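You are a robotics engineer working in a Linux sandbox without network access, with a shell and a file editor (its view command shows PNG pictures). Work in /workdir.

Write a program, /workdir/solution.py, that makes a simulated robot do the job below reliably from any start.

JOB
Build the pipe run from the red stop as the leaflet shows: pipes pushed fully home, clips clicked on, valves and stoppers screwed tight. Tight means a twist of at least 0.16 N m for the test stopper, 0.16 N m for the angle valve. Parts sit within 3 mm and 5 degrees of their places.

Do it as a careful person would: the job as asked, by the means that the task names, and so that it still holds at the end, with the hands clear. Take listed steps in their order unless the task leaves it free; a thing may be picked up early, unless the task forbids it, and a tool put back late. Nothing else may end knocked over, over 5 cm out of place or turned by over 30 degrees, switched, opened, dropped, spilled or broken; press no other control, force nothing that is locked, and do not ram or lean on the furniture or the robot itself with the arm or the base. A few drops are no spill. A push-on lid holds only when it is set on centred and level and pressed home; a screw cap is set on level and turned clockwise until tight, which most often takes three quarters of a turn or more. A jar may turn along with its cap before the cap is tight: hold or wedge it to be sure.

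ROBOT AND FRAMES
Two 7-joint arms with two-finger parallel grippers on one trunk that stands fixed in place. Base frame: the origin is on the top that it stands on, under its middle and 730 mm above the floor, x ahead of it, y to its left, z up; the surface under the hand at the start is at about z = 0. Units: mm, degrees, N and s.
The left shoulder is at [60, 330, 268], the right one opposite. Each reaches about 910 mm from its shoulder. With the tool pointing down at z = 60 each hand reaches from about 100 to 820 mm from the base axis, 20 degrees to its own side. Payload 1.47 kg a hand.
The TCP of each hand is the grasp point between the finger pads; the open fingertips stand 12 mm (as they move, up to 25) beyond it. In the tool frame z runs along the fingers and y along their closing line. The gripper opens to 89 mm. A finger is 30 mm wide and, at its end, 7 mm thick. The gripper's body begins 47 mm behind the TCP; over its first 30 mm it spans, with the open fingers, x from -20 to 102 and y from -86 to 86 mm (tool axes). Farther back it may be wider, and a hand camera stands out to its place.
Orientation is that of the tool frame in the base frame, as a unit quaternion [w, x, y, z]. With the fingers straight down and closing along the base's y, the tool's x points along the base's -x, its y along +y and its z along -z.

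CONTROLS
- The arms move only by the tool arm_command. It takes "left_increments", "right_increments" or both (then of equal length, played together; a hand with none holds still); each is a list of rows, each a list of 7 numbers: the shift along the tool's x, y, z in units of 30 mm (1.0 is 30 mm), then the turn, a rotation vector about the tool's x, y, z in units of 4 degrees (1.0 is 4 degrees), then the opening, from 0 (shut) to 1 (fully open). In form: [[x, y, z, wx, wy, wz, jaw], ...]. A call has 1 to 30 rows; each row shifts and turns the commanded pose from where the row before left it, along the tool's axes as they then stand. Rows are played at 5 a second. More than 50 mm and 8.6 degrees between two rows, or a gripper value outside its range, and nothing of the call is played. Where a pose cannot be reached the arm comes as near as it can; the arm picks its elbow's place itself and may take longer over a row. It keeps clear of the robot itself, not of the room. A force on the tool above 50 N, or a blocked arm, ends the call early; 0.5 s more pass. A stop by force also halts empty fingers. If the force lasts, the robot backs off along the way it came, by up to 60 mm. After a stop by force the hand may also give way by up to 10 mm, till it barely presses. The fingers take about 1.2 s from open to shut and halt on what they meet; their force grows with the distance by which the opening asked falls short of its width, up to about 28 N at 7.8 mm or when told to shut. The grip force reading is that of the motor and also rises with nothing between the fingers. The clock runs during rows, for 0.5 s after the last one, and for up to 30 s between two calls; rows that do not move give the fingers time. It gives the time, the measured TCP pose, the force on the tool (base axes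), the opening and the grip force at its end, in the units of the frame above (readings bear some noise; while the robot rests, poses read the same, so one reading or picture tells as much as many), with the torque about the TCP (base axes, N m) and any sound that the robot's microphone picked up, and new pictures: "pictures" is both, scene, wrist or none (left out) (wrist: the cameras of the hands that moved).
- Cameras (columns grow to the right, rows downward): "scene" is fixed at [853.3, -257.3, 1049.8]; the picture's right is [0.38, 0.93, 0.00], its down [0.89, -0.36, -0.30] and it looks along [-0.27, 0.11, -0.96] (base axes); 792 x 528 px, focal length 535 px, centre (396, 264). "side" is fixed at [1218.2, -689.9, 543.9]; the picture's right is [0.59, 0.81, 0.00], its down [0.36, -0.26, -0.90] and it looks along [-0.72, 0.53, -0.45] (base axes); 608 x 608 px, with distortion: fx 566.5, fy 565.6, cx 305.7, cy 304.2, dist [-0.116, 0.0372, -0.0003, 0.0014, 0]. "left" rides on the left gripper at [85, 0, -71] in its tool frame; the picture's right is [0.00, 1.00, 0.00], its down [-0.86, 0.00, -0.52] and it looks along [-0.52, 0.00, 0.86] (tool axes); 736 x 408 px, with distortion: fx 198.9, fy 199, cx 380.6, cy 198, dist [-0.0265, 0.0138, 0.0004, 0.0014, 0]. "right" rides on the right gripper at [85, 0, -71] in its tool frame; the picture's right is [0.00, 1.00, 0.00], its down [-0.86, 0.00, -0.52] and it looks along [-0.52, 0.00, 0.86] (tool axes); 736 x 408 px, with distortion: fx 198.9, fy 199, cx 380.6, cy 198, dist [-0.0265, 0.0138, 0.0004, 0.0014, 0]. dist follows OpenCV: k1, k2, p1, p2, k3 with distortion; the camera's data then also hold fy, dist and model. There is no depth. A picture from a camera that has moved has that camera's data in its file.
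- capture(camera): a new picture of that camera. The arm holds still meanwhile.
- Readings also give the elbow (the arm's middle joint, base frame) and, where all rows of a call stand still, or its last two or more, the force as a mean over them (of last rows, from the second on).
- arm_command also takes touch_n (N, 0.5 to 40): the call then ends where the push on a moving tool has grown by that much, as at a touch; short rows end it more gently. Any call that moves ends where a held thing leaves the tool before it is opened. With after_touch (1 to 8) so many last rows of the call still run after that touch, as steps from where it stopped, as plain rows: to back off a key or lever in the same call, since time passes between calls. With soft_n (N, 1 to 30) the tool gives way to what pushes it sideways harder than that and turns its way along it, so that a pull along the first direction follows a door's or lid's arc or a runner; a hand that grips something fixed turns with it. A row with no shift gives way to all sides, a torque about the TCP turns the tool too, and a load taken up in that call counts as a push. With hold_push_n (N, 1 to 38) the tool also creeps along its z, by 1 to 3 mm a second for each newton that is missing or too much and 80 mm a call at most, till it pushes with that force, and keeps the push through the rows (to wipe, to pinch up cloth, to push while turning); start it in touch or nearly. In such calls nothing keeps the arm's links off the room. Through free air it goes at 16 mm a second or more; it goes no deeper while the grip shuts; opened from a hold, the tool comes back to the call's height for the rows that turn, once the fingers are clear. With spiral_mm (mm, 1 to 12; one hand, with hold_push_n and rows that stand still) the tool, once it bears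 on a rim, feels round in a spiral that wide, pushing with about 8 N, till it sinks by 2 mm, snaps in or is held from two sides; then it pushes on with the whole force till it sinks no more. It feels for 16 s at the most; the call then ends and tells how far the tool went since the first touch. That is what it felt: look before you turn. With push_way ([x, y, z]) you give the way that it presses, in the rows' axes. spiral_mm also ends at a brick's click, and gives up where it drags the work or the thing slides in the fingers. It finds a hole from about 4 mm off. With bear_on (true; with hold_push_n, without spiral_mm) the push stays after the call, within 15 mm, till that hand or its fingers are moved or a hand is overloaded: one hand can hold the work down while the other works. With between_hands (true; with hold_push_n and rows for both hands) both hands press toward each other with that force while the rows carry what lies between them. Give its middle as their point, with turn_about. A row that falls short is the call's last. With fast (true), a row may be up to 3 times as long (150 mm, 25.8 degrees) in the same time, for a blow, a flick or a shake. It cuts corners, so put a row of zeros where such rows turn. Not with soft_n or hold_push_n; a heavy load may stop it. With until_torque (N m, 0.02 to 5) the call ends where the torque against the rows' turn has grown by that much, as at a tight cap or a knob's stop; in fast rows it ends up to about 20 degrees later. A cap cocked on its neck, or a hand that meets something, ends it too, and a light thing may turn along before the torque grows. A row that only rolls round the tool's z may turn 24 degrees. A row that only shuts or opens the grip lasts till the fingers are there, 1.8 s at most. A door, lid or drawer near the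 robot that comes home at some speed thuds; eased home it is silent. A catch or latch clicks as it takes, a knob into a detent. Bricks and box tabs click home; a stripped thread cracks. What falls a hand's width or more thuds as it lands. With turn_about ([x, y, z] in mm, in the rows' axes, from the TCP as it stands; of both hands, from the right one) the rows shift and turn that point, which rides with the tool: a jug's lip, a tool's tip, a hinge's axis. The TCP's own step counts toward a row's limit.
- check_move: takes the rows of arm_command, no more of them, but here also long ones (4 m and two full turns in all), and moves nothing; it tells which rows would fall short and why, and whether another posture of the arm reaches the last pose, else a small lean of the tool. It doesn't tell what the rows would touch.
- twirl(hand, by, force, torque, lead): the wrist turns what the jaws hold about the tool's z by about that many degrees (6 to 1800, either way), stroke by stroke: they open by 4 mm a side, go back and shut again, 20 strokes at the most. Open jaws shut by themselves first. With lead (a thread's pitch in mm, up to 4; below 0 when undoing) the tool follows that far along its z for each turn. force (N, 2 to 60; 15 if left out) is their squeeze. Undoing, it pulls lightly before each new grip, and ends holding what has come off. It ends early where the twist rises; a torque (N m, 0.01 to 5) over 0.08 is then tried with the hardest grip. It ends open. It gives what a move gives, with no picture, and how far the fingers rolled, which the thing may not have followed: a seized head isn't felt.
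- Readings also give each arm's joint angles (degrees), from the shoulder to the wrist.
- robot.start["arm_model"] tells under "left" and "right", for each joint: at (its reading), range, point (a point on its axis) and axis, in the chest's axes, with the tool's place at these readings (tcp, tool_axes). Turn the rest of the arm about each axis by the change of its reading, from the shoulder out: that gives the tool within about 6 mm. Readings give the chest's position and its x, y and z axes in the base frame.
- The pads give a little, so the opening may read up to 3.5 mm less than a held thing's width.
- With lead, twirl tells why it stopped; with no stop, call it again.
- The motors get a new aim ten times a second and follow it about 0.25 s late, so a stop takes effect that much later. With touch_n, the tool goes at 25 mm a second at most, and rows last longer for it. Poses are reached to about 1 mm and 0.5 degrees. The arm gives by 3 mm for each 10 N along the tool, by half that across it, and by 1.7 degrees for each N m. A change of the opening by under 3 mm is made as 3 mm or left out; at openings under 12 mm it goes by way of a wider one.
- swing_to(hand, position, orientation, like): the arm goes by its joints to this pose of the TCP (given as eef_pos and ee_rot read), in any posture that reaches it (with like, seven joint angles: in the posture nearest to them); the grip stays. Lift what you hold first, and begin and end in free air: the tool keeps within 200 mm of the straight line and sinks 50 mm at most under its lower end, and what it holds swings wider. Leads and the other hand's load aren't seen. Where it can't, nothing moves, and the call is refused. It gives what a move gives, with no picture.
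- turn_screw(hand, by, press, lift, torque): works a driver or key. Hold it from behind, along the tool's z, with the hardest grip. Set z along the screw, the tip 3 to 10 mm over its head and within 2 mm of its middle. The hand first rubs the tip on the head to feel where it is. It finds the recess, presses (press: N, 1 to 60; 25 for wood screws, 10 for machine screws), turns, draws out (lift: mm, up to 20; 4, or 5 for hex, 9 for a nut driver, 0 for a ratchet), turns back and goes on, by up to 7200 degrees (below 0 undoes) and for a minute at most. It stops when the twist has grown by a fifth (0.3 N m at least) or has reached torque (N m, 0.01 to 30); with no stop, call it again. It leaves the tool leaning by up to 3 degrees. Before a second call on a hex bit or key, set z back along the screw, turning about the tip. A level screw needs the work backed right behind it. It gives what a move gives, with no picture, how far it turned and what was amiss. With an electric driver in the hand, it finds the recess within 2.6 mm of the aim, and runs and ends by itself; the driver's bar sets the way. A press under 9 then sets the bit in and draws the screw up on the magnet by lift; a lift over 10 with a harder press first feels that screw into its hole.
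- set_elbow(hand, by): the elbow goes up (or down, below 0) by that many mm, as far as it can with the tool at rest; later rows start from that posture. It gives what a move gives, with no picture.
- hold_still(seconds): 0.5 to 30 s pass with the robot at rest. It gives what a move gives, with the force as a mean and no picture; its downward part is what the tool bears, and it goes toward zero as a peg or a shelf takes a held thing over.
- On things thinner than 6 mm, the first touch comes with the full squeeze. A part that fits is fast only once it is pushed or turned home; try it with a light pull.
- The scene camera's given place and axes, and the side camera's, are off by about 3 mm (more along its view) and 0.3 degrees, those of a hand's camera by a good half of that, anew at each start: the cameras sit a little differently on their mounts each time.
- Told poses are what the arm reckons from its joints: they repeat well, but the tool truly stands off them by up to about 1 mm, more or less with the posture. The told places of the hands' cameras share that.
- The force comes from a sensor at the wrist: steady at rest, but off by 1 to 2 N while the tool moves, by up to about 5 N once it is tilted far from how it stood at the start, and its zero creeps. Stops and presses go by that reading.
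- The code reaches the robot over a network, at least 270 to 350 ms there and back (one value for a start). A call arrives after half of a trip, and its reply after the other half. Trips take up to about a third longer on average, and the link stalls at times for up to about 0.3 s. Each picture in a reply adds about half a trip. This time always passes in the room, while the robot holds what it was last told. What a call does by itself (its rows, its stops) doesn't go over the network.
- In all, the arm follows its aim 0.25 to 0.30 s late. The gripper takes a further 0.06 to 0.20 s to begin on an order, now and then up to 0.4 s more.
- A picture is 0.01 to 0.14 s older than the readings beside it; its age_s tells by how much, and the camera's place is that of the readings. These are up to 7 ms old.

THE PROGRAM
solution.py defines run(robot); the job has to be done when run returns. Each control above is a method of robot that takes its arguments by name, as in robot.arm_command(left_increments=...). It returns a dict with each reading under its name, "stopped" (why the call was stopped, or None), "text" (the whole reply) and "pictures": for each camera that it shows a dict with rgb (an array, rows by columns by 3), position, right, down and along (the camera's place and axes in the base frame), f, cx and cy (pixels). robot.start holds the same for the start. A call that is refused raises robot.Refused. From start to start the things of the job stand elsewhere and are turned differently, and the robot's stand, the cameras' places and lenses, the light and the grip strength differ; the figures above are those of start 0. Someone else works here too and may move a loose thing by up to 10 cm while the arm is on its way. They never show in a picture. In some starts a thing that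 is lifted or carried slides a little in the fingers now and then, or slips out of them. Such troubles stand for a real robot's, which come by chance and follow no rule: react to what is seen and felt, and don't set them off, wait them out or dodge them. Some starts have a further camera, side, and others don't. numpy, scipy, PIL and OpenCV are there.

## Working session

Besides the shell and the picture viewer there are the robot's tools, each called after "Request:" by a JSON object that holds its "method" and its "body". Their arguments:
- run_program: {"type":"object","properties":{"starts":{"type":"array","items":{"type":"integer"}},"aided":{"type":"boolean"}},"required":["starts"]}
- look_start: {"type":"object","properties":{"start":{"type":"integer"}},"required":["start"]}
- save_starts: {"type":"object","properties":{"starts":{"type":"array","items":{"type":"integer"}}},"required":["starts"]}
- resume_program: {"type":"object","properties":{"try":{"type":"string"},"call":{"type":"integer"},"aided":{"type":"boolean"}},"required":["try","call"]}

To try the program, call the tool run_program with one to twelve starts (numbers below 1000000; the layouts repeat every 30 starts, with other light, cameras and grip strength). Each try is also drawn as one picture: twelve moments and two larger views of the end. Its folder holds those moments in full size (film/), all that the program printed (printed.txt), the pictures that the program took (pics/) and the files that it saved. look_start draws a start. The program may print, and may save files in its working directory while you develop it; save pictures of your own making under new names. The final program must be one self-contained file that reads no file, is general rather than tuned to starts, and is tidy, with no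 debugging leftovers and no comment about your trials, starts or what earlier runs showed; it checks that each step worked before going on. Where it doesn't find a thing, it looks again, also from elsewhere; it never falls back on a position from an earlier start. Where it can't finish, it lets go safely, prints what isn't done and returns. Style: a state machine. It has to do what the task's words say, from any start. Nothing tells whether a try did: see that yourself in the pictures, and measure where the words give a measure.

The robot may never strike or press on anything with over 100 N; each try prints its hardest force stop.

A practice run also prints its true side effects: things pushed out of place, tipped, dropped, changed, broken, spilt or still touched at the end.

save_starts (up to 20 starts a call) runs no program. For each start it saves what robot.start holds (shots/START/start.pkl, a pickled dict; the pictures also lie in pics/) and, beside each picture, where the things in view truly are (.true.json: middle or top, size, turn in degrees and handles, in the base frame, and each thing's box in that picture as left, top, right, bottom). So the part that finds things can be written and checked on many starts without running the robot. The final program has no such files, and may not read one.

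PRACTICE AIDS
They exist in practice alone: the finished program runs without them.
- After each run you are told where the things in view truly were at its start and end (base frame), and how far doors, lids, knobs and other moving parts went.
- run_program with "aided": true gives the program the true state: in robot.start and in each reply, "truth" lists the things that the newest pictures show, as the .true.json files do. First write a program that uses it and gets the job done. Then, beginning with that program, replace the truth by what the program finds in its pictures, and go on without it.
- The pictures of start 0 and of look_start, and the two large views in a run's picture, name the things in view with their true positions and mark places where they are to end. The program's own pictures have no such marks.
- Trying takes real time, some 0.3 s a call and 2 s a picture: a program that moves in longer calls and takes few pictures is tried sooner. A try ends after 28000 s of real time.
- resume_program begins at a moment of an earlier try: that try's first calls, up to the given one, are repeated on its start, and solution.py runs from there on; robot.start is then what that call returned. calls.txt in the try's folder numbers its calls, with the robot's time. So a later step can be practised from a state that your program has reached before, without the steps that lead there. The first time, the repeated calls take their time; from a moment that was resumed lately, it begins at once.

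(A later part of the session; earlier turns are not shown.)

```bash
cd /workdir; ./pr | sed 's/J \[[^]]*\]//' | grep -v "turn\|fine" | head -48
```

```text
r [465.4 -93.8 66.8] -> [465.4 -93.8 66.8] a0.0 F [0.4, 2.1, 1.6] M [-0.02, 0.11, 0.03] gap 26.6  t 132.8 
r grip [465.4 -93.8 66.8] -> [465.4 -94.5 65.2] a0.0 F [0.3, -0.2, 0.1] M [0.04, 0.05, 0.0] gap 45.4  t 134.2 
r go [465.4 -93.8 126.8] -> [465.4 -94.2 125.6] a0.2 F [0.3, 0.4, 0.6] M [-0.05, 0.04, 0.0] gap 45.4  t 135.5 
l go [465. 170. 100.] -> [465.8 169.9 99.7] a0.4 F [-0.4, -0.2, -0.5] M [0.01, -0.08, -0.01] gap 0.0  t 138.4 
l go [465. 170. 48.] -> [465.3 170.6 48.4] a0.3 F [0.2, -0.5, -0.3] M [0.06, 0.02, -0.01] gap 0.0  t 139.6 
l go [465. 170. 36.] -> [465.3 169.5 40.6] a0.2 F [0.2, 0.1, 0.0] M [-0.02, 0.02, 0.0] gap 0.0  t 142.4 stopped in row 10: TOUCH
l go [465.3 169.5 40.6] -> [465.6 169.5 40.5] a0.2 F [-12.4, 4.7, 28.0] M [0.11, 0.29, -0.03] gap 0.0  t 144.7 
r go [465.6 -40. 125. ] -> [466.7 -40.3 123.7] a0.1 F [0.5, -0.1, 0.4] M [0.02, 0.06, 0.0] gap 10.1  t 146.0 
r go [465.6 -42. 55. ] -> [466. -42.2 53.8] a0.1 F [0.1, 0.3, -0.1] M [-0.03, 0.01, 0.0] gap 10.1  t 147.2 
r go [465.6 -50. 55. ] -> [465.6 -47.4 53.9] a0.2 F [0.3, 0.8, -0.5] M [0.02, 0.04, -0.01] gap 10.1  t 149.8 stopped in row 8: TOUCH
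r go [465.6 -49.9 53.2] -> [465.5 -47.5 53.8] a0.1 F [0.8, 3.9, 0.5] M [0.05, 0.06, 0.01] gap 10.1  t 151.7 
 L [465.8, 169.4, 40.5] [-13.0, 4.9, 30.7]
r go [465.6 -52.4 52.5] -> [465.4 -47.6 53.8] a0.3 F [0.4, 6.7, 1.2] M [0.06, 0.02, 0.01] gap 10.1  t 153.5 
 L [465.8, 169.4, 40.5] [-13.2, 4.8, 30.6]
r go [465.6 -54.9 51.8] -> [465.3 -47.9 54.4] a0.5 F [0.1, 10.5, 1.0] M [0.13, 0.05, 0.0] gap 10.1  t 155.4 
 L [465.8, 169.4, 40.5] [-13.1, 4.9, 30.3]
 T brass elbow [466.0, -206.0, 39.0] 90.0 1 [16.0, 62.0]
 T copper pipe [466.0, -152.0, 36.0] 90.0 3 [28.0, 44.0]
 T brass tee [466.0, -92.0, 39.0] 91.0 1 [16.0, 62.0]
 T mounting rail [465.0, -21.0, 23.0] 90.0 0 [12.0, 34.0]
r go [465.6 -57.4 51.1] -> [464.6 -48.2 54.9] a0.9 F [0.6, 13.7, 1.4] M [0.14, 0.02, 0.04] gap 10.1  t 157.8 
 L [465.8, 169.4, 40.3] [-13.1, 4.7, 30.1]
r go [465.6 -59.9 50.4] -> [464.7 -48.3 54.6] a1.0 F [0.2, 16.1, 2.2] M [0.14, 0.07, -0.01] gap 10.1  t 159.7 
 L [465.8, 169.4, 40.3] [-13.0, 4.7, 30.3]
r go [465.6 -62.4 49.7] -> [464.7 -48.5 54.6] a1.2 F [-0.4, 18.8, 2.6] M [0.15, 0.05, -0.03] gap 10.1  t 161.5 
 L [465.9, 169.3, 40.3] [-13.1, 4.6, 30.1]
 T brass elbow [466.0, -206.0, 40.0] 90.0 2 [16.0, 63.0]
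 T copper pipe [466.0, -153.0, 37.0] 90.0 3 [28.0, 45.0]
 T brass tee [465.0, -93.0, 39.0] 91.0 0 [16.0, 62.0]
 T mounting rail [465.0, -21.0, 23.0] 90.0 0 [12.0, 34.0]
r go [465.6 -64.9 49. ] -> [464.4 -48.8 54.6] a1.5 F [0.2, 21.7, 2.3] M [0.19, 0.03, -0.02] gap 10.1  t 163.9 
 L [465.9, 169.2, 40.3] [-12.6, 4.6, 30.2]
r go [465.6 -67.4 48.3] -> [464.4 -49. 54.6] a1.6 F [-0.3, 24.3, 2.6] M [0.19, 0.05, -0.03] gap 10.1  t 165.8 
 L [465.9, 169.2, 40.3] [-12.5, 4.1, 29.9]
r go [465.6 -69.9 47.6] -> [464.2 -49.5 55.1] a2.0 F [0.4, 29.0, 3.1] M [0.24, 0.0, -0.01] gap 10.1  t 167.7 
 L [466.0, 169.1, 40.3] [-12.7, 4.2, 29.8]
 T brass elbow [466.0, -207.0, 40.0] 90.0 3 [16.0, 65.0]
 T copper pipe [466.0, -153.0, 37.0] 90.0 3 [29.0, 46.0]
 T brass tee [465.0, -94.0, 40.0] 91.0 1 [16.0, 63.0]
 T mounting rail [466.0, -22.0, 23.0] 90.0 0 [12.0, 34.0]
r go [465.6 -72.4 46.9] -> [464.2 -49.7 54.6] a2.0 F [0.2, 30.7, 3.2] M [0.23, 0.02, -0.01] gap 10.1  t 170.0 
 L [466.0, 169.0, 40.3] [-12.5, 4.0, 29.8]
r go [465.6 -74.9 46.2] -> [464. -50.7 55.5] a2.3 F [0.5, 34.4, 3.8] M [0.26, -0.01, -0.01] gap 10.1  t 171.9 
 L [466.4, 168.3, 40.3] [-11.8, 2.7, 29.3]
r go [465.6 -77.4 45.5] -> [464.2 -51.4 55.1] a2.4 F [0.2, 35.6, 4.1] M [0.29, 0.0, -0.02] gap 10.1  t 173.8 
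 L [466.8, 167.5, 40.4] [-11.0, 1.4, 28.6]
 T brass elbow [467.0, -209.0, 40.0] 90.0 4 [16.0, 65.0]
 T copper pipe [466.0, -155.0, 38.0] 90.0 4 [29.0, 47.0]
```

```bash
cd /workdir; ls; cat lib1.py; cat geo.py; cat mdl.py; ls runs; ls v | head -100
```

```text
__pycache__
geo.py
lib0.py
lib1.py
mdl.py
pics
pr
runs
shots
solution.py
start0
v
import numpy as np, cv2, pickle, json
from scipy.spatial.transform import Rotation as Rot
def q2R(q): return Rot.from_quat([q[1],q[2],q[3],q[0]]).as_matrix()
def R2q(R):
    q=Rot.from_matrix(R).as_quat(); return [float(q[3]),float(q[0]),float(q[1]),float(q[2])]
def rot(ax,deg):
    ax=np.array({'x':[1,0,0],'y':[0,1,0],'z':[0,0,1]}[ax] if isinstance(ax,str) else ax,float)
    return Rot.from_rotvec(ax/np.linalg.norm(ax)*np.radians(deg)).as_matrix()
DOWN=np.diag([-1.,1,-1])
def O(yaw,tilt=0): return rot('z',yaw)@DOWN@rot('y',tilt)
class H:
    def __init__(s,robot,h):
        s.r=robot; s.h=h; s.last=robot.start; s.jaw=min(1,s.last[h+'_finger_gap']/88.9); s.n=0; s.sync()
    def sync(s): s.p,s.R=s.pose()
    def g(s,k): return s.last[s.h+'_'+k]
    def pose(s): return np.array(s.g('eef_pos'),float),q2R(s.g('ee_rot'))
    def rows(s,p0,R0,p1,R1,step=40,ang=8):
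        rv=Rot.from_matrix(R0.T@R1).as_rotvec()
        n=max(1,int(np.ceil(max(np.linalg.norm(p1-p0)/step,np.degrees(np.linalg.norm(rv))/ang))))
        out=[];R=R0
        for i in range(n):
            d=R.T@(p1-p0)/n
            out.append([*map(float,d/30),*map(float,np.degrees(rv)/n/4),float(s.jaw)])
            R=R@Rot.from_rotvec(rv/n).as_matrix()
        return out
    def show(s,tag=''):
        r=s.last;p1,R1=s.pose()
        extra=[l for l in r['text'].split('\n') if not l.startswith(('left_','right_','chest','time_s','right joints','left joints'))]
        print(s.h[0],tag,np.round(s.p,1),'->',p1,'a%.1f'%np.degrees(Rot.from_matrix(s.R.T@R1).magnitude()),'F',s.g('contact_force'),'M',s.g('moment'),'gap',s.g('finger_gap'),'J',np.round(s.g('joint angles')).astype(int),'t',r['time_s'],' | '.join(extra))
    def cmd(s,rows,**k):
        for i in range(0,len(rows),30):
            s.last=s.r.arm_command(**{s.h+'_increments':rows[i:i+30]},**k)
            if s.last['stopped']: break
        return s.last
    def go(s,p,R=None,jaw=None,step=40,wait=0,quiet=False,**k):
        if R is None:R=s.R
        if jaw is not None:s.jaw=min(1,jaw/88.9)
        p=np.array(p,float)
        r=s.cmd(s.rows(s.p,s.R,p,R,step)+[[0]*6+[s.jaw]]*wait,**k)
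        s.p,s.R=p,R
        if not quiet or r['stopped']: s.show('go')
        if r['stopped'] or 'hold_push_n' in k or 'soft_n' in k: s.sync()
        return r
    def by(s,d,**k): return s.go(s.p+np.array(d,float),**k)
    def grip(s,mm):
        s.jaw=min(1,mm/88.9); r=s.cmd([[0,0,0,0,0,0,s.jaw]]); s.show('grip');return r
    def still(s,t=0.5):
        s.last=s.r.hold_still(seconds=t); s.show('still')
    def snap(s,name=None,cam=None):
        cam=cam or s.h
        r=s.r.capture(camera=cam); s.n+=1
        d=dict(r['pictures'][cam]); d['truth']=r.get('truth'); d['read']={k:v for k,v in s.last.items() if k not in('pictures','truth')}
        pickle.dump(d,open(f'{name or s.n}_{cam}.pkl','wb'))
        return r
    def truth(s,*names):
        r=s.r.capture(camera='scene')
        T=[t for t in r['truth'] if any(n in t['name'] for n in names)]
        for t in T:
            if abs(t['centre'][0]-465)<10: print('   T',t['name'],t['centre'],t['yaw'],t['tilt'],t['foot_top_z'])
        return T
def turn(h,p,y0,y1,tilt0=0,tilt1=0):
    n=max(1,int(np.ceil(abs(y1-y0)/60))); p0=h.p.copy(); rows=[]; pa,Ra=h.p,h.R
    for i in range(1,n+1):
        pb=p0+(np.array(p,float)-p0)*i/n; Rb=O(y0+(y1-y0)*i/n,tilt0+(tilt1-tilt0)*i/n)
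        rows+=h.rows(pa,Ra,pb,Rb); pa,Ra=pb,Rb
    h.cmd(rows); h.p,h.R=pa,Ra; h.show('turn')
def fine(h,p,tol=.35,n=5):
    p=np.array(p,float); h.go(p,wait=1,quiet=True)
    for i in range(n):
        e=p-h.pose()[0]
        if np.abs(e[:2]).max()<tol and abs(e[2])<2*tol: break
        h.go(h.p+e*.8,wait=1,quiet=True)
    h.show(f'fine{i}')
def U(a): return np.array([np.cos(np.radians(a)),np.sin(np.radians(a)),0])
Z=np.array([0,0,1.])
import numpy as np, cv2, pickle
from lib0 import *
def project(c,P):
    P=np.asarray(P,float); d=P-c['position']
    z=d@c['along']; x=d@c['right']/z; y=d@c['down']/z
    if 'dist' in c:
        k1,k2,p1,p2,k3=c['dist']; r=x*x+y*y; s=1+r*(k1+r*(k2+r*k3))
        x,y=x*s+2*p1*x*y+p2*(r+2*x*x), y*s+p1*(r+2*y*y)+2*p2*x*y
    return np.stack([c['cx']+c['f']*x,c['cy']+c.get('fy',c['f'])*y],-1)
def ortho(c,cx,cy,z,half=40,sc=6,yaw=0,grid=10):
    n=int(2*half*sc); a=(np.arange(n)+.5)/sc-half
    U,V=np.meshgrid(a,-a)
    R=rot('z',yaw)
    P=np.stack([U,V,0*U],-1)@R.T+[cx,cy,z]
    uv=project(c,P).astype(np.float32)-0.5
    im=cv2.remap(c['rgb'][:,:,::-1],uv[...,0],uv[...,1],cv2.INTER_CUBIC)
    if grid:
        o=im.copy()
        for g in range(-half//grid*grid,half+1,grid):
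            k=int((g+half)*sc); cv2.line(o,(k,0),(k,n),(255,255,0) if g else (0,0,255),1); cv2.line(o,(0,k),(n,k),(255,255,0) if g else (0,0,255),1)
        im=cv2.addWeighted(im,.7,o,.3,0)
    return im
def L(run,n): return pickle.load(open(f'runs/{run}/{n}.pkl','rb'))
import numpy as np, cv2
from geo import *
AX={'z':np.eye(3),'x':np.array([[0,0,1.],[1,0,0],[0,1,0]]),'y':np.array([[0,1.,0],[0,0,1],[1,0,0]])}
class Prism:
    def __init__(s,outline,lo,hi,axis='z',at=(0,0,0),smooth=False):
        o=np.array(outline,float); n=len(o); F=AX[axis]; at=np.array(at,float)
        e=np.roll(o,-1,0)-o; N=np.c_[e[:,1],-e[:,0],np.zeros(n)]; N/=np.linalg.norm(N,axis=1)[:,None]
        a=np.c_[o,np.full(n,lo)]; b=np.c_[o,np.full(n,hi)]; up=np.tile([0,0,1.],(n,1))
        A=np.vstack([a,b,a]); B=np.vstack([np.roll(a,-1,0),np.roll(b,-1,0),b])
        n1=np.vstack([N,N,N]); n2=np.vstack([-up,up,np.roll(N,1,0)]); sharp=np.r_[np.ones(2*n,bool),np.full(n,not smooth)]
        Ln=np.linalg.norm(B-A,axis=1); k=np.maximum(1,np.round(Ln/1.5)).astype(int); i=np.repeat(np.arange(3*n),k)
        t=np.concatenate([(np.arange(m)+.5)/m for m in k])
        s.P=(A[i]+(B-A)[i]*t[:,None])@F.T+at; s.T=((B-A)/Ln[:,None])[i]@F.T; s.n1=n1[i]@F.T; s.n2=n2[i]@F.T; s.sharp=sharp[i]
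        s.N=np.vstack([N,[[0,0,-1],[0,0,1]]])@F.T; s.D=np.einsum('ij,ij->i',s.N,np.vstack([a,a[:1],b[:1]])@F.T+at)
        s.V=np.vstack([a,b])@F.T+at
    def span(s,P,d,shrink):
        den=d@s.N.T; num=s.D-shrink-P@s.N.T; den=np.where(np.abs(den)<1e-9,1e-9,den); t=num/den
        return np.where(den<0,t,-np.inf).max(1),np.where(den>0,t,np.inf).min(1)
def box(x0,x1,y0,y1,z0,z1): return Prism([(x0,y0),(x1,y0),(x1,y1),(x0,y1)],z0,z1)
def cyl(r,lo,hi,axis='z',at=(0,0,0),n=36,ph=0):
    a=(np.arange(n)+ph)*2*np.pi/n
    return Prism(np.c_[np.cos(a),np.sin(a)]*r,lo,hi,axis,at,n>8)
class Model:
    def __init__(s,solids):
        s.solids=solids
        for k in('P','T','n1','n2','sharp','V'): setattr(s,k,np.concatenate([getattr(o,k) for o in solids]))
    def edges(s,eye):
        v=eye-s.P; f1=np.einsum('ij,ij->i',s.n1,v)>0; f2=np.einsum('ij,ij->i',s.n2,v)>0
        k=(f1^f2)|(f1&f2&s.sharp)
        P,T,v,rim=s.P[k],s.T[k],v[k],(f1^f2)[k]; v=v/np.linalg.norm(v,axis=1)[:,None]
        out=np.cross(T,v); out/=np.linalg.norm(out,axis=1)[:,None]+1e-9; out*=np.sign(np.einsum('ij,ij->i',out,s.n1[k]+s.n2[k]))[:,None]
        seen=np.ones(len(P),bool); outer=rim.copy()
        for o in s.solids:
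            a,b=o.span(P,v,0.1); seen&=~((b>a)&(b>0))
            a,b=o.span(P+out*0.6,v,0); outer&=~(b>a)
        return P[seen],T[seen],out[seen],outer[seen]
def draw(c,M,R,t,sc=6,half=65,ctr=None):
    P,T,o,outer=M.edges(R.T@(c['position']-t)); uv=project(c,P@R.T+t)
    m=(uv.min(0)+uv.max(0))/2 if ctr is None else project(c,ctr)
    A=np.array([[sc,0,sc*(half-m[0]+.5)-.5],[0,sc,sc*(half-m[1]+.5)-.5]])
    im=cv2.warpAffine(c['rgb'][:,:,::-1],A,(int(2*half*sc),int(2*half*sc)),flags=cv2.INTER_CUBIC)
    for p,ou in zip((uv-m+half)*sc-.5,outer): cv2.circle(im,(int(p[0]*16),int(p[1]*16)),18,(0,255,0) if ou else (255,0,255),-1,cv2.LINE_AA,4)
    return im
def sample(im,uv):
    uv=(uv-0.5).astype(np.float32); sh=uv.shape[:-1]
    if uv.ndim==2: uv=uv[None]
    return cv2.remap(im,uv[...,0],uv[...,1],cv2.INTER_LINEAR,borderMode=cv2.BORDER_REPLICATE).reshape(*sh,-1)
def score(c,M,R,t):
    if 'lab' not in c: c['lab']=cv2.cvtColor(cv2.GaussianBlur(c['rgb'].astype(np.float32)/255,(0,0),.6),cv2.COLOR_RGB2Lab)
    P,T,o,outer=M.edges(R.T@(c['position']-t)); W=P@R.T+t; uv=project(c,W); tg=project(c,W+T@R.T*.5)-uv
    w=np.linalg.norm(tg,axis=1); n=np.c_[tg[:,1],-tg[:,0]]/w[:,None]
    g=np.linalg.norm(sample(c['lab'],uv+n*.6)-sample(c['lab'],uv-n*.6),axis=1)
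    return (np.sqrt(g)*w).sum(),w.sum()
002_start1
004_start1
005_start1
006_start1
007_start1
008_start1
009_start1
010_start1
011_start1
012_start1
a.png
b.png
sc0.jpg
sc1.jpg
sc2.jpg
sc3.jpg
sc4.jpg
```

View /workdir/start0/pics/000_scene.png

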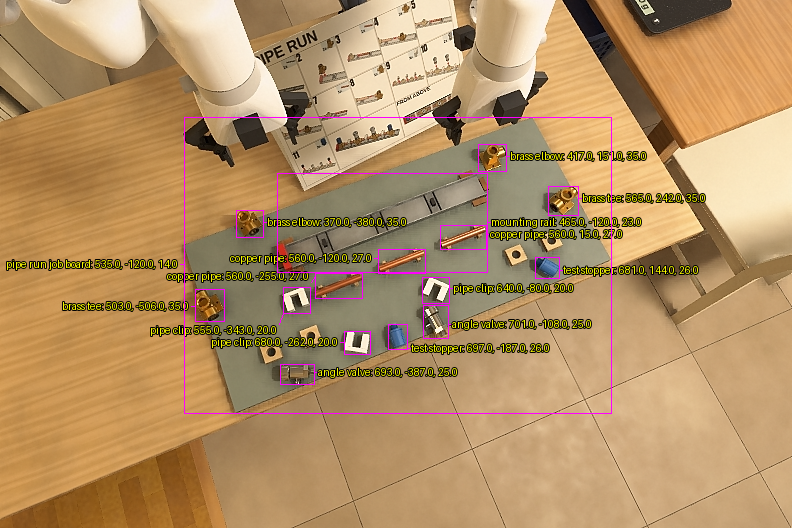

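View /workdir/start0/pics/000_side.png

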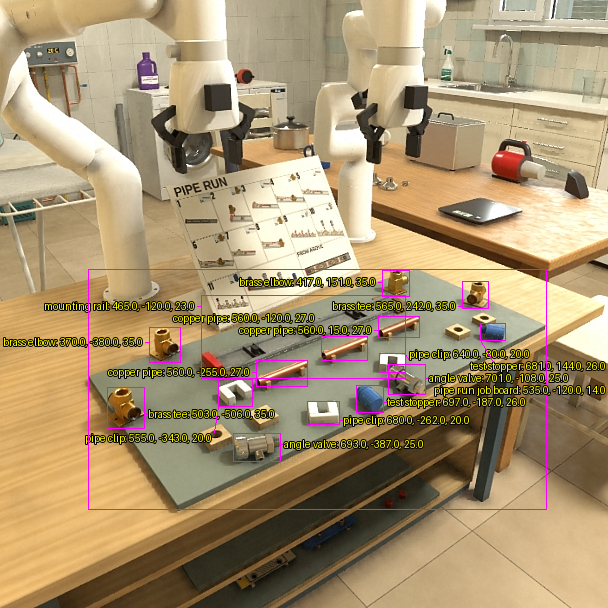

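View /workdir/v/sc2.jpg

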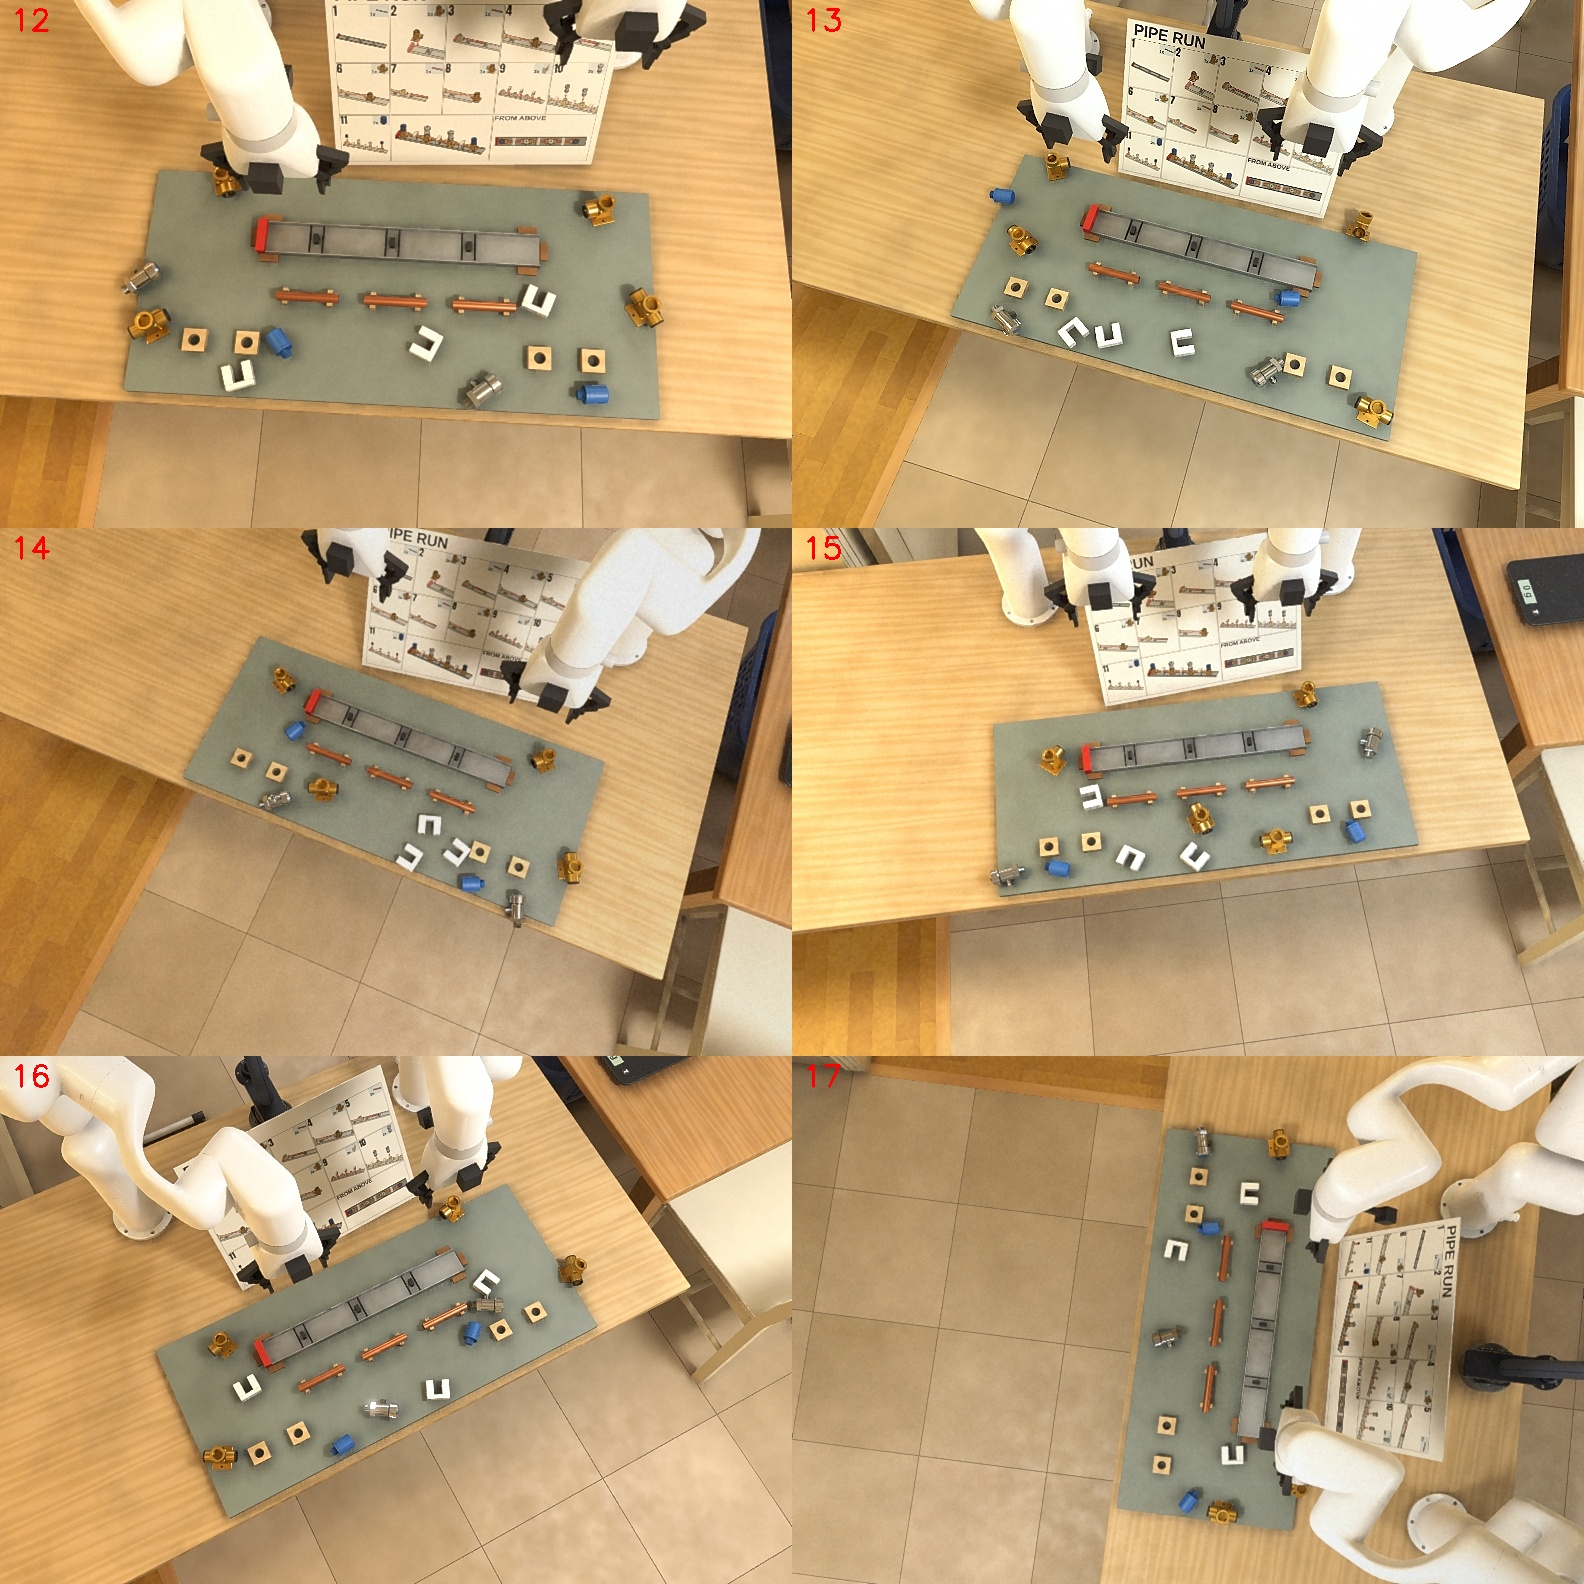

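```bash
cd /workdir; head -60 /tmp/all.txt; ls runs/005_start1 runs/009_start1 pics | head -120; cat solution.py | tail -40
```

```text
== 0 ['scene', 'right', 'left', 'side'] [496.5, 34.4, 344.4] [411.9, -287.6, 357.5] [ 853.3 -257.3 1049.8] 535.0 (528, 792, 3) 198.9 (408, 736, 3) [-0.0, -0.1, 268.1]
    angle valve [693.0, -387.0, 25.0] [30.0, 37.0, 62.0] -13.0 87
    angle valve [701.0, -108.0, 25.0] [30.0, 37.0, 62.0] -77.0 87
    brass elbow [370.0, -380.0, 35.0] [48.0, 44.0, 46.0] 13.0 0
    brass elbow [417.0, 151.0, 35.0] [48.0, 44.0, 46.0] 90.0 0
    brass tee [503.0, -506.0, 35.0] [60.0, 44.0, 46.0] 10.0 0
    brass tee [565.0, 242.0, 35.0] [60.0, 44.0, 46.0] 109.0 0
    copper pipe [560.0, -255.0, 27.0] [95.0, 15.0, 15.0] 90.0 4
    copper pipe [560.0, -120.0, 27.0] [95.0, 15.0, 15.0] 90.0 4
    copper pipe [560.0, 15.0, 27.0] [95.0, 15.0, 15.0] 90.0 4
    mounting rail [465.0, -120.0, 23.0] [444.0, 54.0, 22.0] 90.0 0
    pipe clip [555.0, -343.0, 20.0] [16.0, 43.0, 36.0] -6.0 90
    pipe clip [640.0, -80.0, 20.0] [16.0, 43.0, 36.0] -64.0 90
    pipe clip [680.0, -262.0, 20.0] [16.0, 43.0, 36.0] 159.0 90
    pipe run job board [535.0, -120.0, 14.0] [800.0, 360.0, 28.0] 90.0 0
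    test stopper [697.0, -187.0, 26.0] [29.0, 29.0, 44.0] 73.0 93
    test stopper [681.0, 144.0, 26.0] [29.0, 29.0, 44.0] -55.0 92
== 1 ['scene', 'right', 'left', 'side'] [451.7, 280.8, 309.6] [371.9, -122.6, 350.1] [ 798.6   61.3 1039.1] 648.8 (528, 792, 3) 198.9 (408, 736, 3) [-0.0, -0.1, 268.1]
    angle valve [698.0, -152.0, 25.0] [30.0, 37.0, 62.0] 23.0 87
    angle valve [524.0, 356.0, 25.0] [30.0, 37.0, 62.0] 72.0 87
    brass elbow [388.0, -320.0, 35.0] [48.0, 44.0, 46.0] -129.0 0
    brass elbow [398.0, 259.0, 35.0] [48.0, 44.0, 46.0] -71.0 0
    brass tee [609.0, -393.0, 35.0] [60.0, 44.0, 46.0] 14.0 0
    brass tee [684.0, 224.0, 35.0] [60.0, 44.0, 46.0] 72.0 0
    copper pipe [560.0, -155.0, 27.0] [95.0, 15.0, 15.0] 90.0 4
    copper pipe [560.0, -20.0, 27.0] [95.0, 15.0, 15.0] 90.0 4
    copper pipe [560.0, 115.0, 27.0] [95.0, 15.0, 15.0] 90.0 4
    leaflet [222.0, -22.0, 133.0] [420.0, 193.0, 265.0] 93.0 0
    mounting rail [465.0, -20.0, 23.0] [444.0, 54.0, 22.0] 90.0 0
    pipe clip [697.0, -86.0, 20.0] [16.0, 43.0, 36.0] -72.0 90
    pipe clip [644.0, 131.0, 20.0] [16.0, 43.0, 36.0] 122.0 90
    pipe clip [516.0, 272.0, 20.0] [16.0, 43.0, 36.0] 43.0 90
    test stopper [658.0, -278.0, 26.0] [29.0, 29.0, 44.0] 117.0 92
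    test stopper [671.0, -10.0, 26.0] [29.0, 29.0, 44.0] 33.0 92
== 2 ['scene', 'right', 'left', 'side'] [432.2, 165.3, 285.8] [398.8, -235.4, 285.2] [ 760.7 -162.9 1115.1] 725.3 (528, 792, 3) 198.9 (408, 736, 3) [-0.0, -0.1, 268.2]
    angle valve [696.0, -372.0, 25.0] [30.0, 37.0, 62.0] 71.0 87
    angle valve [571.0, 272.0, 23.0] [30.0, 37.0, 62.0] 160.0 97
    brass elbow [405.0, -395.0, 35.0] [48.0, 44.0, 46.0] -77.0 0
    brass elbow [365.0, 135.0, 35.0] [48.0, 44.0, 46.0] 68.0 0
    brass tee [683.0, -291.0, 35.0] [60.0, 44.0, 46.0] -114.0 0
    brass tee [494.0, 210.0, 35.0] [60.0, 44.0, 46.0] 115.0 0
    copper pipe [560.0, -255.0, 27.0] [95.0, 15.0, 15.0] 90.0 4
    copper pipe [560.0, -120.0, 27.0] [95.0, 15.0, 15.0] 90.0 4
    copper pipe [560.0, 15.0, 27.0] [95.0, 15.0, 15.0] 90.0 4
    leaflet [229.0, -161.0, 133.0] [420.0, 193.0, 265.0] 91.0 0
    mounting rail [465.0, -120.0, 23.0] [444.0, 54.0, 22.0] 90.0 0
    pipe clip [709.0, -130.0, 20.0] [16.0, 43.0, 36.0] 15.0 90
    pipe clip [538.0, 99.0, 20.0] [16.0, 43.0, 36.0] -60.0 90
    pipe clip [606.0, 138.0, 20.0] [16.0, 43.0, 36.0] 162.0 90
    test stopper [411.0, -499.0, 26.0] [29.0, 29.0, 44.0] 131.0 92
    test stopper [696.0, 90.0, 26.0] [29.0, 29.0, 44.0] -101.0 92
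== 3 ['scene', 'right', 'left', 'side'] [348.2, 180.1, 337.8] [364.6, -145.1, 308.7] [ 632.2   35.1 1057. ] 566.8 (528, 792, 3) 198.9 (408, 736, 3) [0.0, -0.1, 267.9]
    angle valve [565.0, -386.0, 25.0] [30.0, 37.0, 62.0] -89.0 87
    angle valve [695.0, 295.0, 25.0] [30.0, 37.0, 62.0] 77.0 87
    brass elbow [418.0, -296.0, 35.0] [48.0, 44.0, 46.0] 175.0 0
    brass elbow [387.0, 288.0, 35.0] [48.0, 44.0, 46.0] -49.0 0
    brass tee [671.0, -118.0, 35.0] [60.0, 44.0, 46.0] -131.0 0
    brass tee [528.0, 322.0, 35.0] [60.0, 44.0, 46.0] -150.0 0
    copper pipe [560.0, -155.0, 27.0] [95.0, 15.0, 15.0] 90.0 4
    copper pipe [560.0, -20.0, 27.0] [95.0, 15.0, 15.0] 90.0 4
pics:

runs/005_start1:
calls.txt
clip_-90_45_right.pkl
clip_-90_85_right.pkl
clip_0_45_right.pkl
clip_0_85_right.pkl
elbow_-90_45_right.pkl
elbow_-90_85_right.pkl
elbow_0_45_right.pkl
elbow_0_85_right.pkl
film
film.png
pics
pipe_-90_45_right.pkl
pipe_-90_85_right.pkl
pipe_0_45_right.pkl
pipe_0_85_right.pkl
printed.txt
red_-90_45_right.pkl
red_-90_85_right.pkl
red_0_45_right.pkl
red_0_85_right.pkl
seat_-90_45_right.pkl
seat_-90_85_right.pkl
seat_0_45_right.pkl
seat_0_85_right.pkl
solution.py
stop_-90_45_right.pkl
stop_-90_85_right.pkl
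stop_0_45_right.pkl
stop_0_85_right.pkl
tee_-90_45_right.pkl
tee_-90_85_right.pkl
tee_0_45_right.pkl
tee_0_85_right.pkl
valve_-90_45_right.pkl
valve_-90_85_right.pkl
valve_0_45_right.pkl
valve_0_85_right.pkl

runs/009_start1:
all_left.pkl
calls.txt
elbow2_in_left.pkl
elbow2_over_left.pkl
film
film.png
pics
printed.txt
solution.py
tee1_in_right.pkl
tee1_over_right.pkl
tee2_in_left.pkl
tee2_over_left.pkl
        pickle.dump(d,open(f'{name or s.n}_{cam}.pkl','wb'))
        return r
    def truth(s,*names):
        r=s.r.capture(camera='scene')
        T=[t for t in r['truth'] if any(n in t['name'] for n in names)]
        for t in T:
            if abs(t['centre'][0]-465)<10: print('   T',t['name'],t['centre'],t['yaw'],t['tilt'],t['foot_top_z'])
        return T
def turn(h,p,y0,y1,tilt0=0,tilt1=0):
    n=max(1,int(np.ceil(abs(y1-y0)/60))); p0=h.p.copy(); rows=[]; pa,Ra=h.p,h.R
    for i in range(1,n+1):
        pb=p0+(np.array(p,float)-p0)*i/n; Rb=O(y0+(y1-y0)*i/n,tilt0+(tilt1-tilt0)*i/n)
        rows+=h.rows(pa,Ra,pb,Rb); pa,Ra=pb,Rb
    h.cmd(rows); h.p,h.R=pa,Ra; h.show('turn')
def fine(h,p,tol=.35,n=5):
    p=np.array(p,float); h.go(p,wait=1,quiet=True)
    for i in range(n):
        e=p-h.pose()[0]
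        if np.abs(e[:2]).max()<tol and abs(e[2])<2*tol: break
        h.go(h.p+e*.8,wait=1,quiet=True)
    h.show(f'fine{i}')
def U(a): return np.array([np.cos(np.radians(a)),np.sin(np.radians(a)),0])
Z=np.array([0,0,1.])
def run(robot):
    r=H(robot,'right'); r.jaw=0; r.show()
    l=H(robot,'left'); l.jaw=0
    r.grip(45); r.by([0,0,60])
    l.go([465,170,100],O(90)); l.go([465,170,48]); l.by([0,0,-12],step=1,touch_n=3)
    l.by([0,0,0],wait=6,hold_push_n=30,bear_on=True)
    r.go([465.6,-40,125],jaw=10); r.go([465.6,-42,55]);r.by([0,-8,0],step=1,touch_n=3)
    for i in range(12):
        r.by([0,-2.5,-.7],step=1,wait=2); print('     L',r.last['left_eef_pos'],r.last['left_contact_force'])
        if i%3==2: r.truth('brass','copper','rail')
        if r.g('contact_force')[1]>38: break
    r.truth('brass','copper','rail'); r.snap('hard'); r.snap('hard','side')
    r.go([465.6,r.pose()[0][1]+5,55],step=3); r.by([0,0,60],jaw=45)
    t=[t for t in r.truth('tee') if abs(t['centre'][0]-465)<10][0]
    r.go([*t['centre'][:2],115]); fine(r,[*t['centre'][:2],66]); r.grip(0)
    for i in range(3): r.by([0,3,0],step=1,wait=2)
    r.truth('brass','copper','rail')
```

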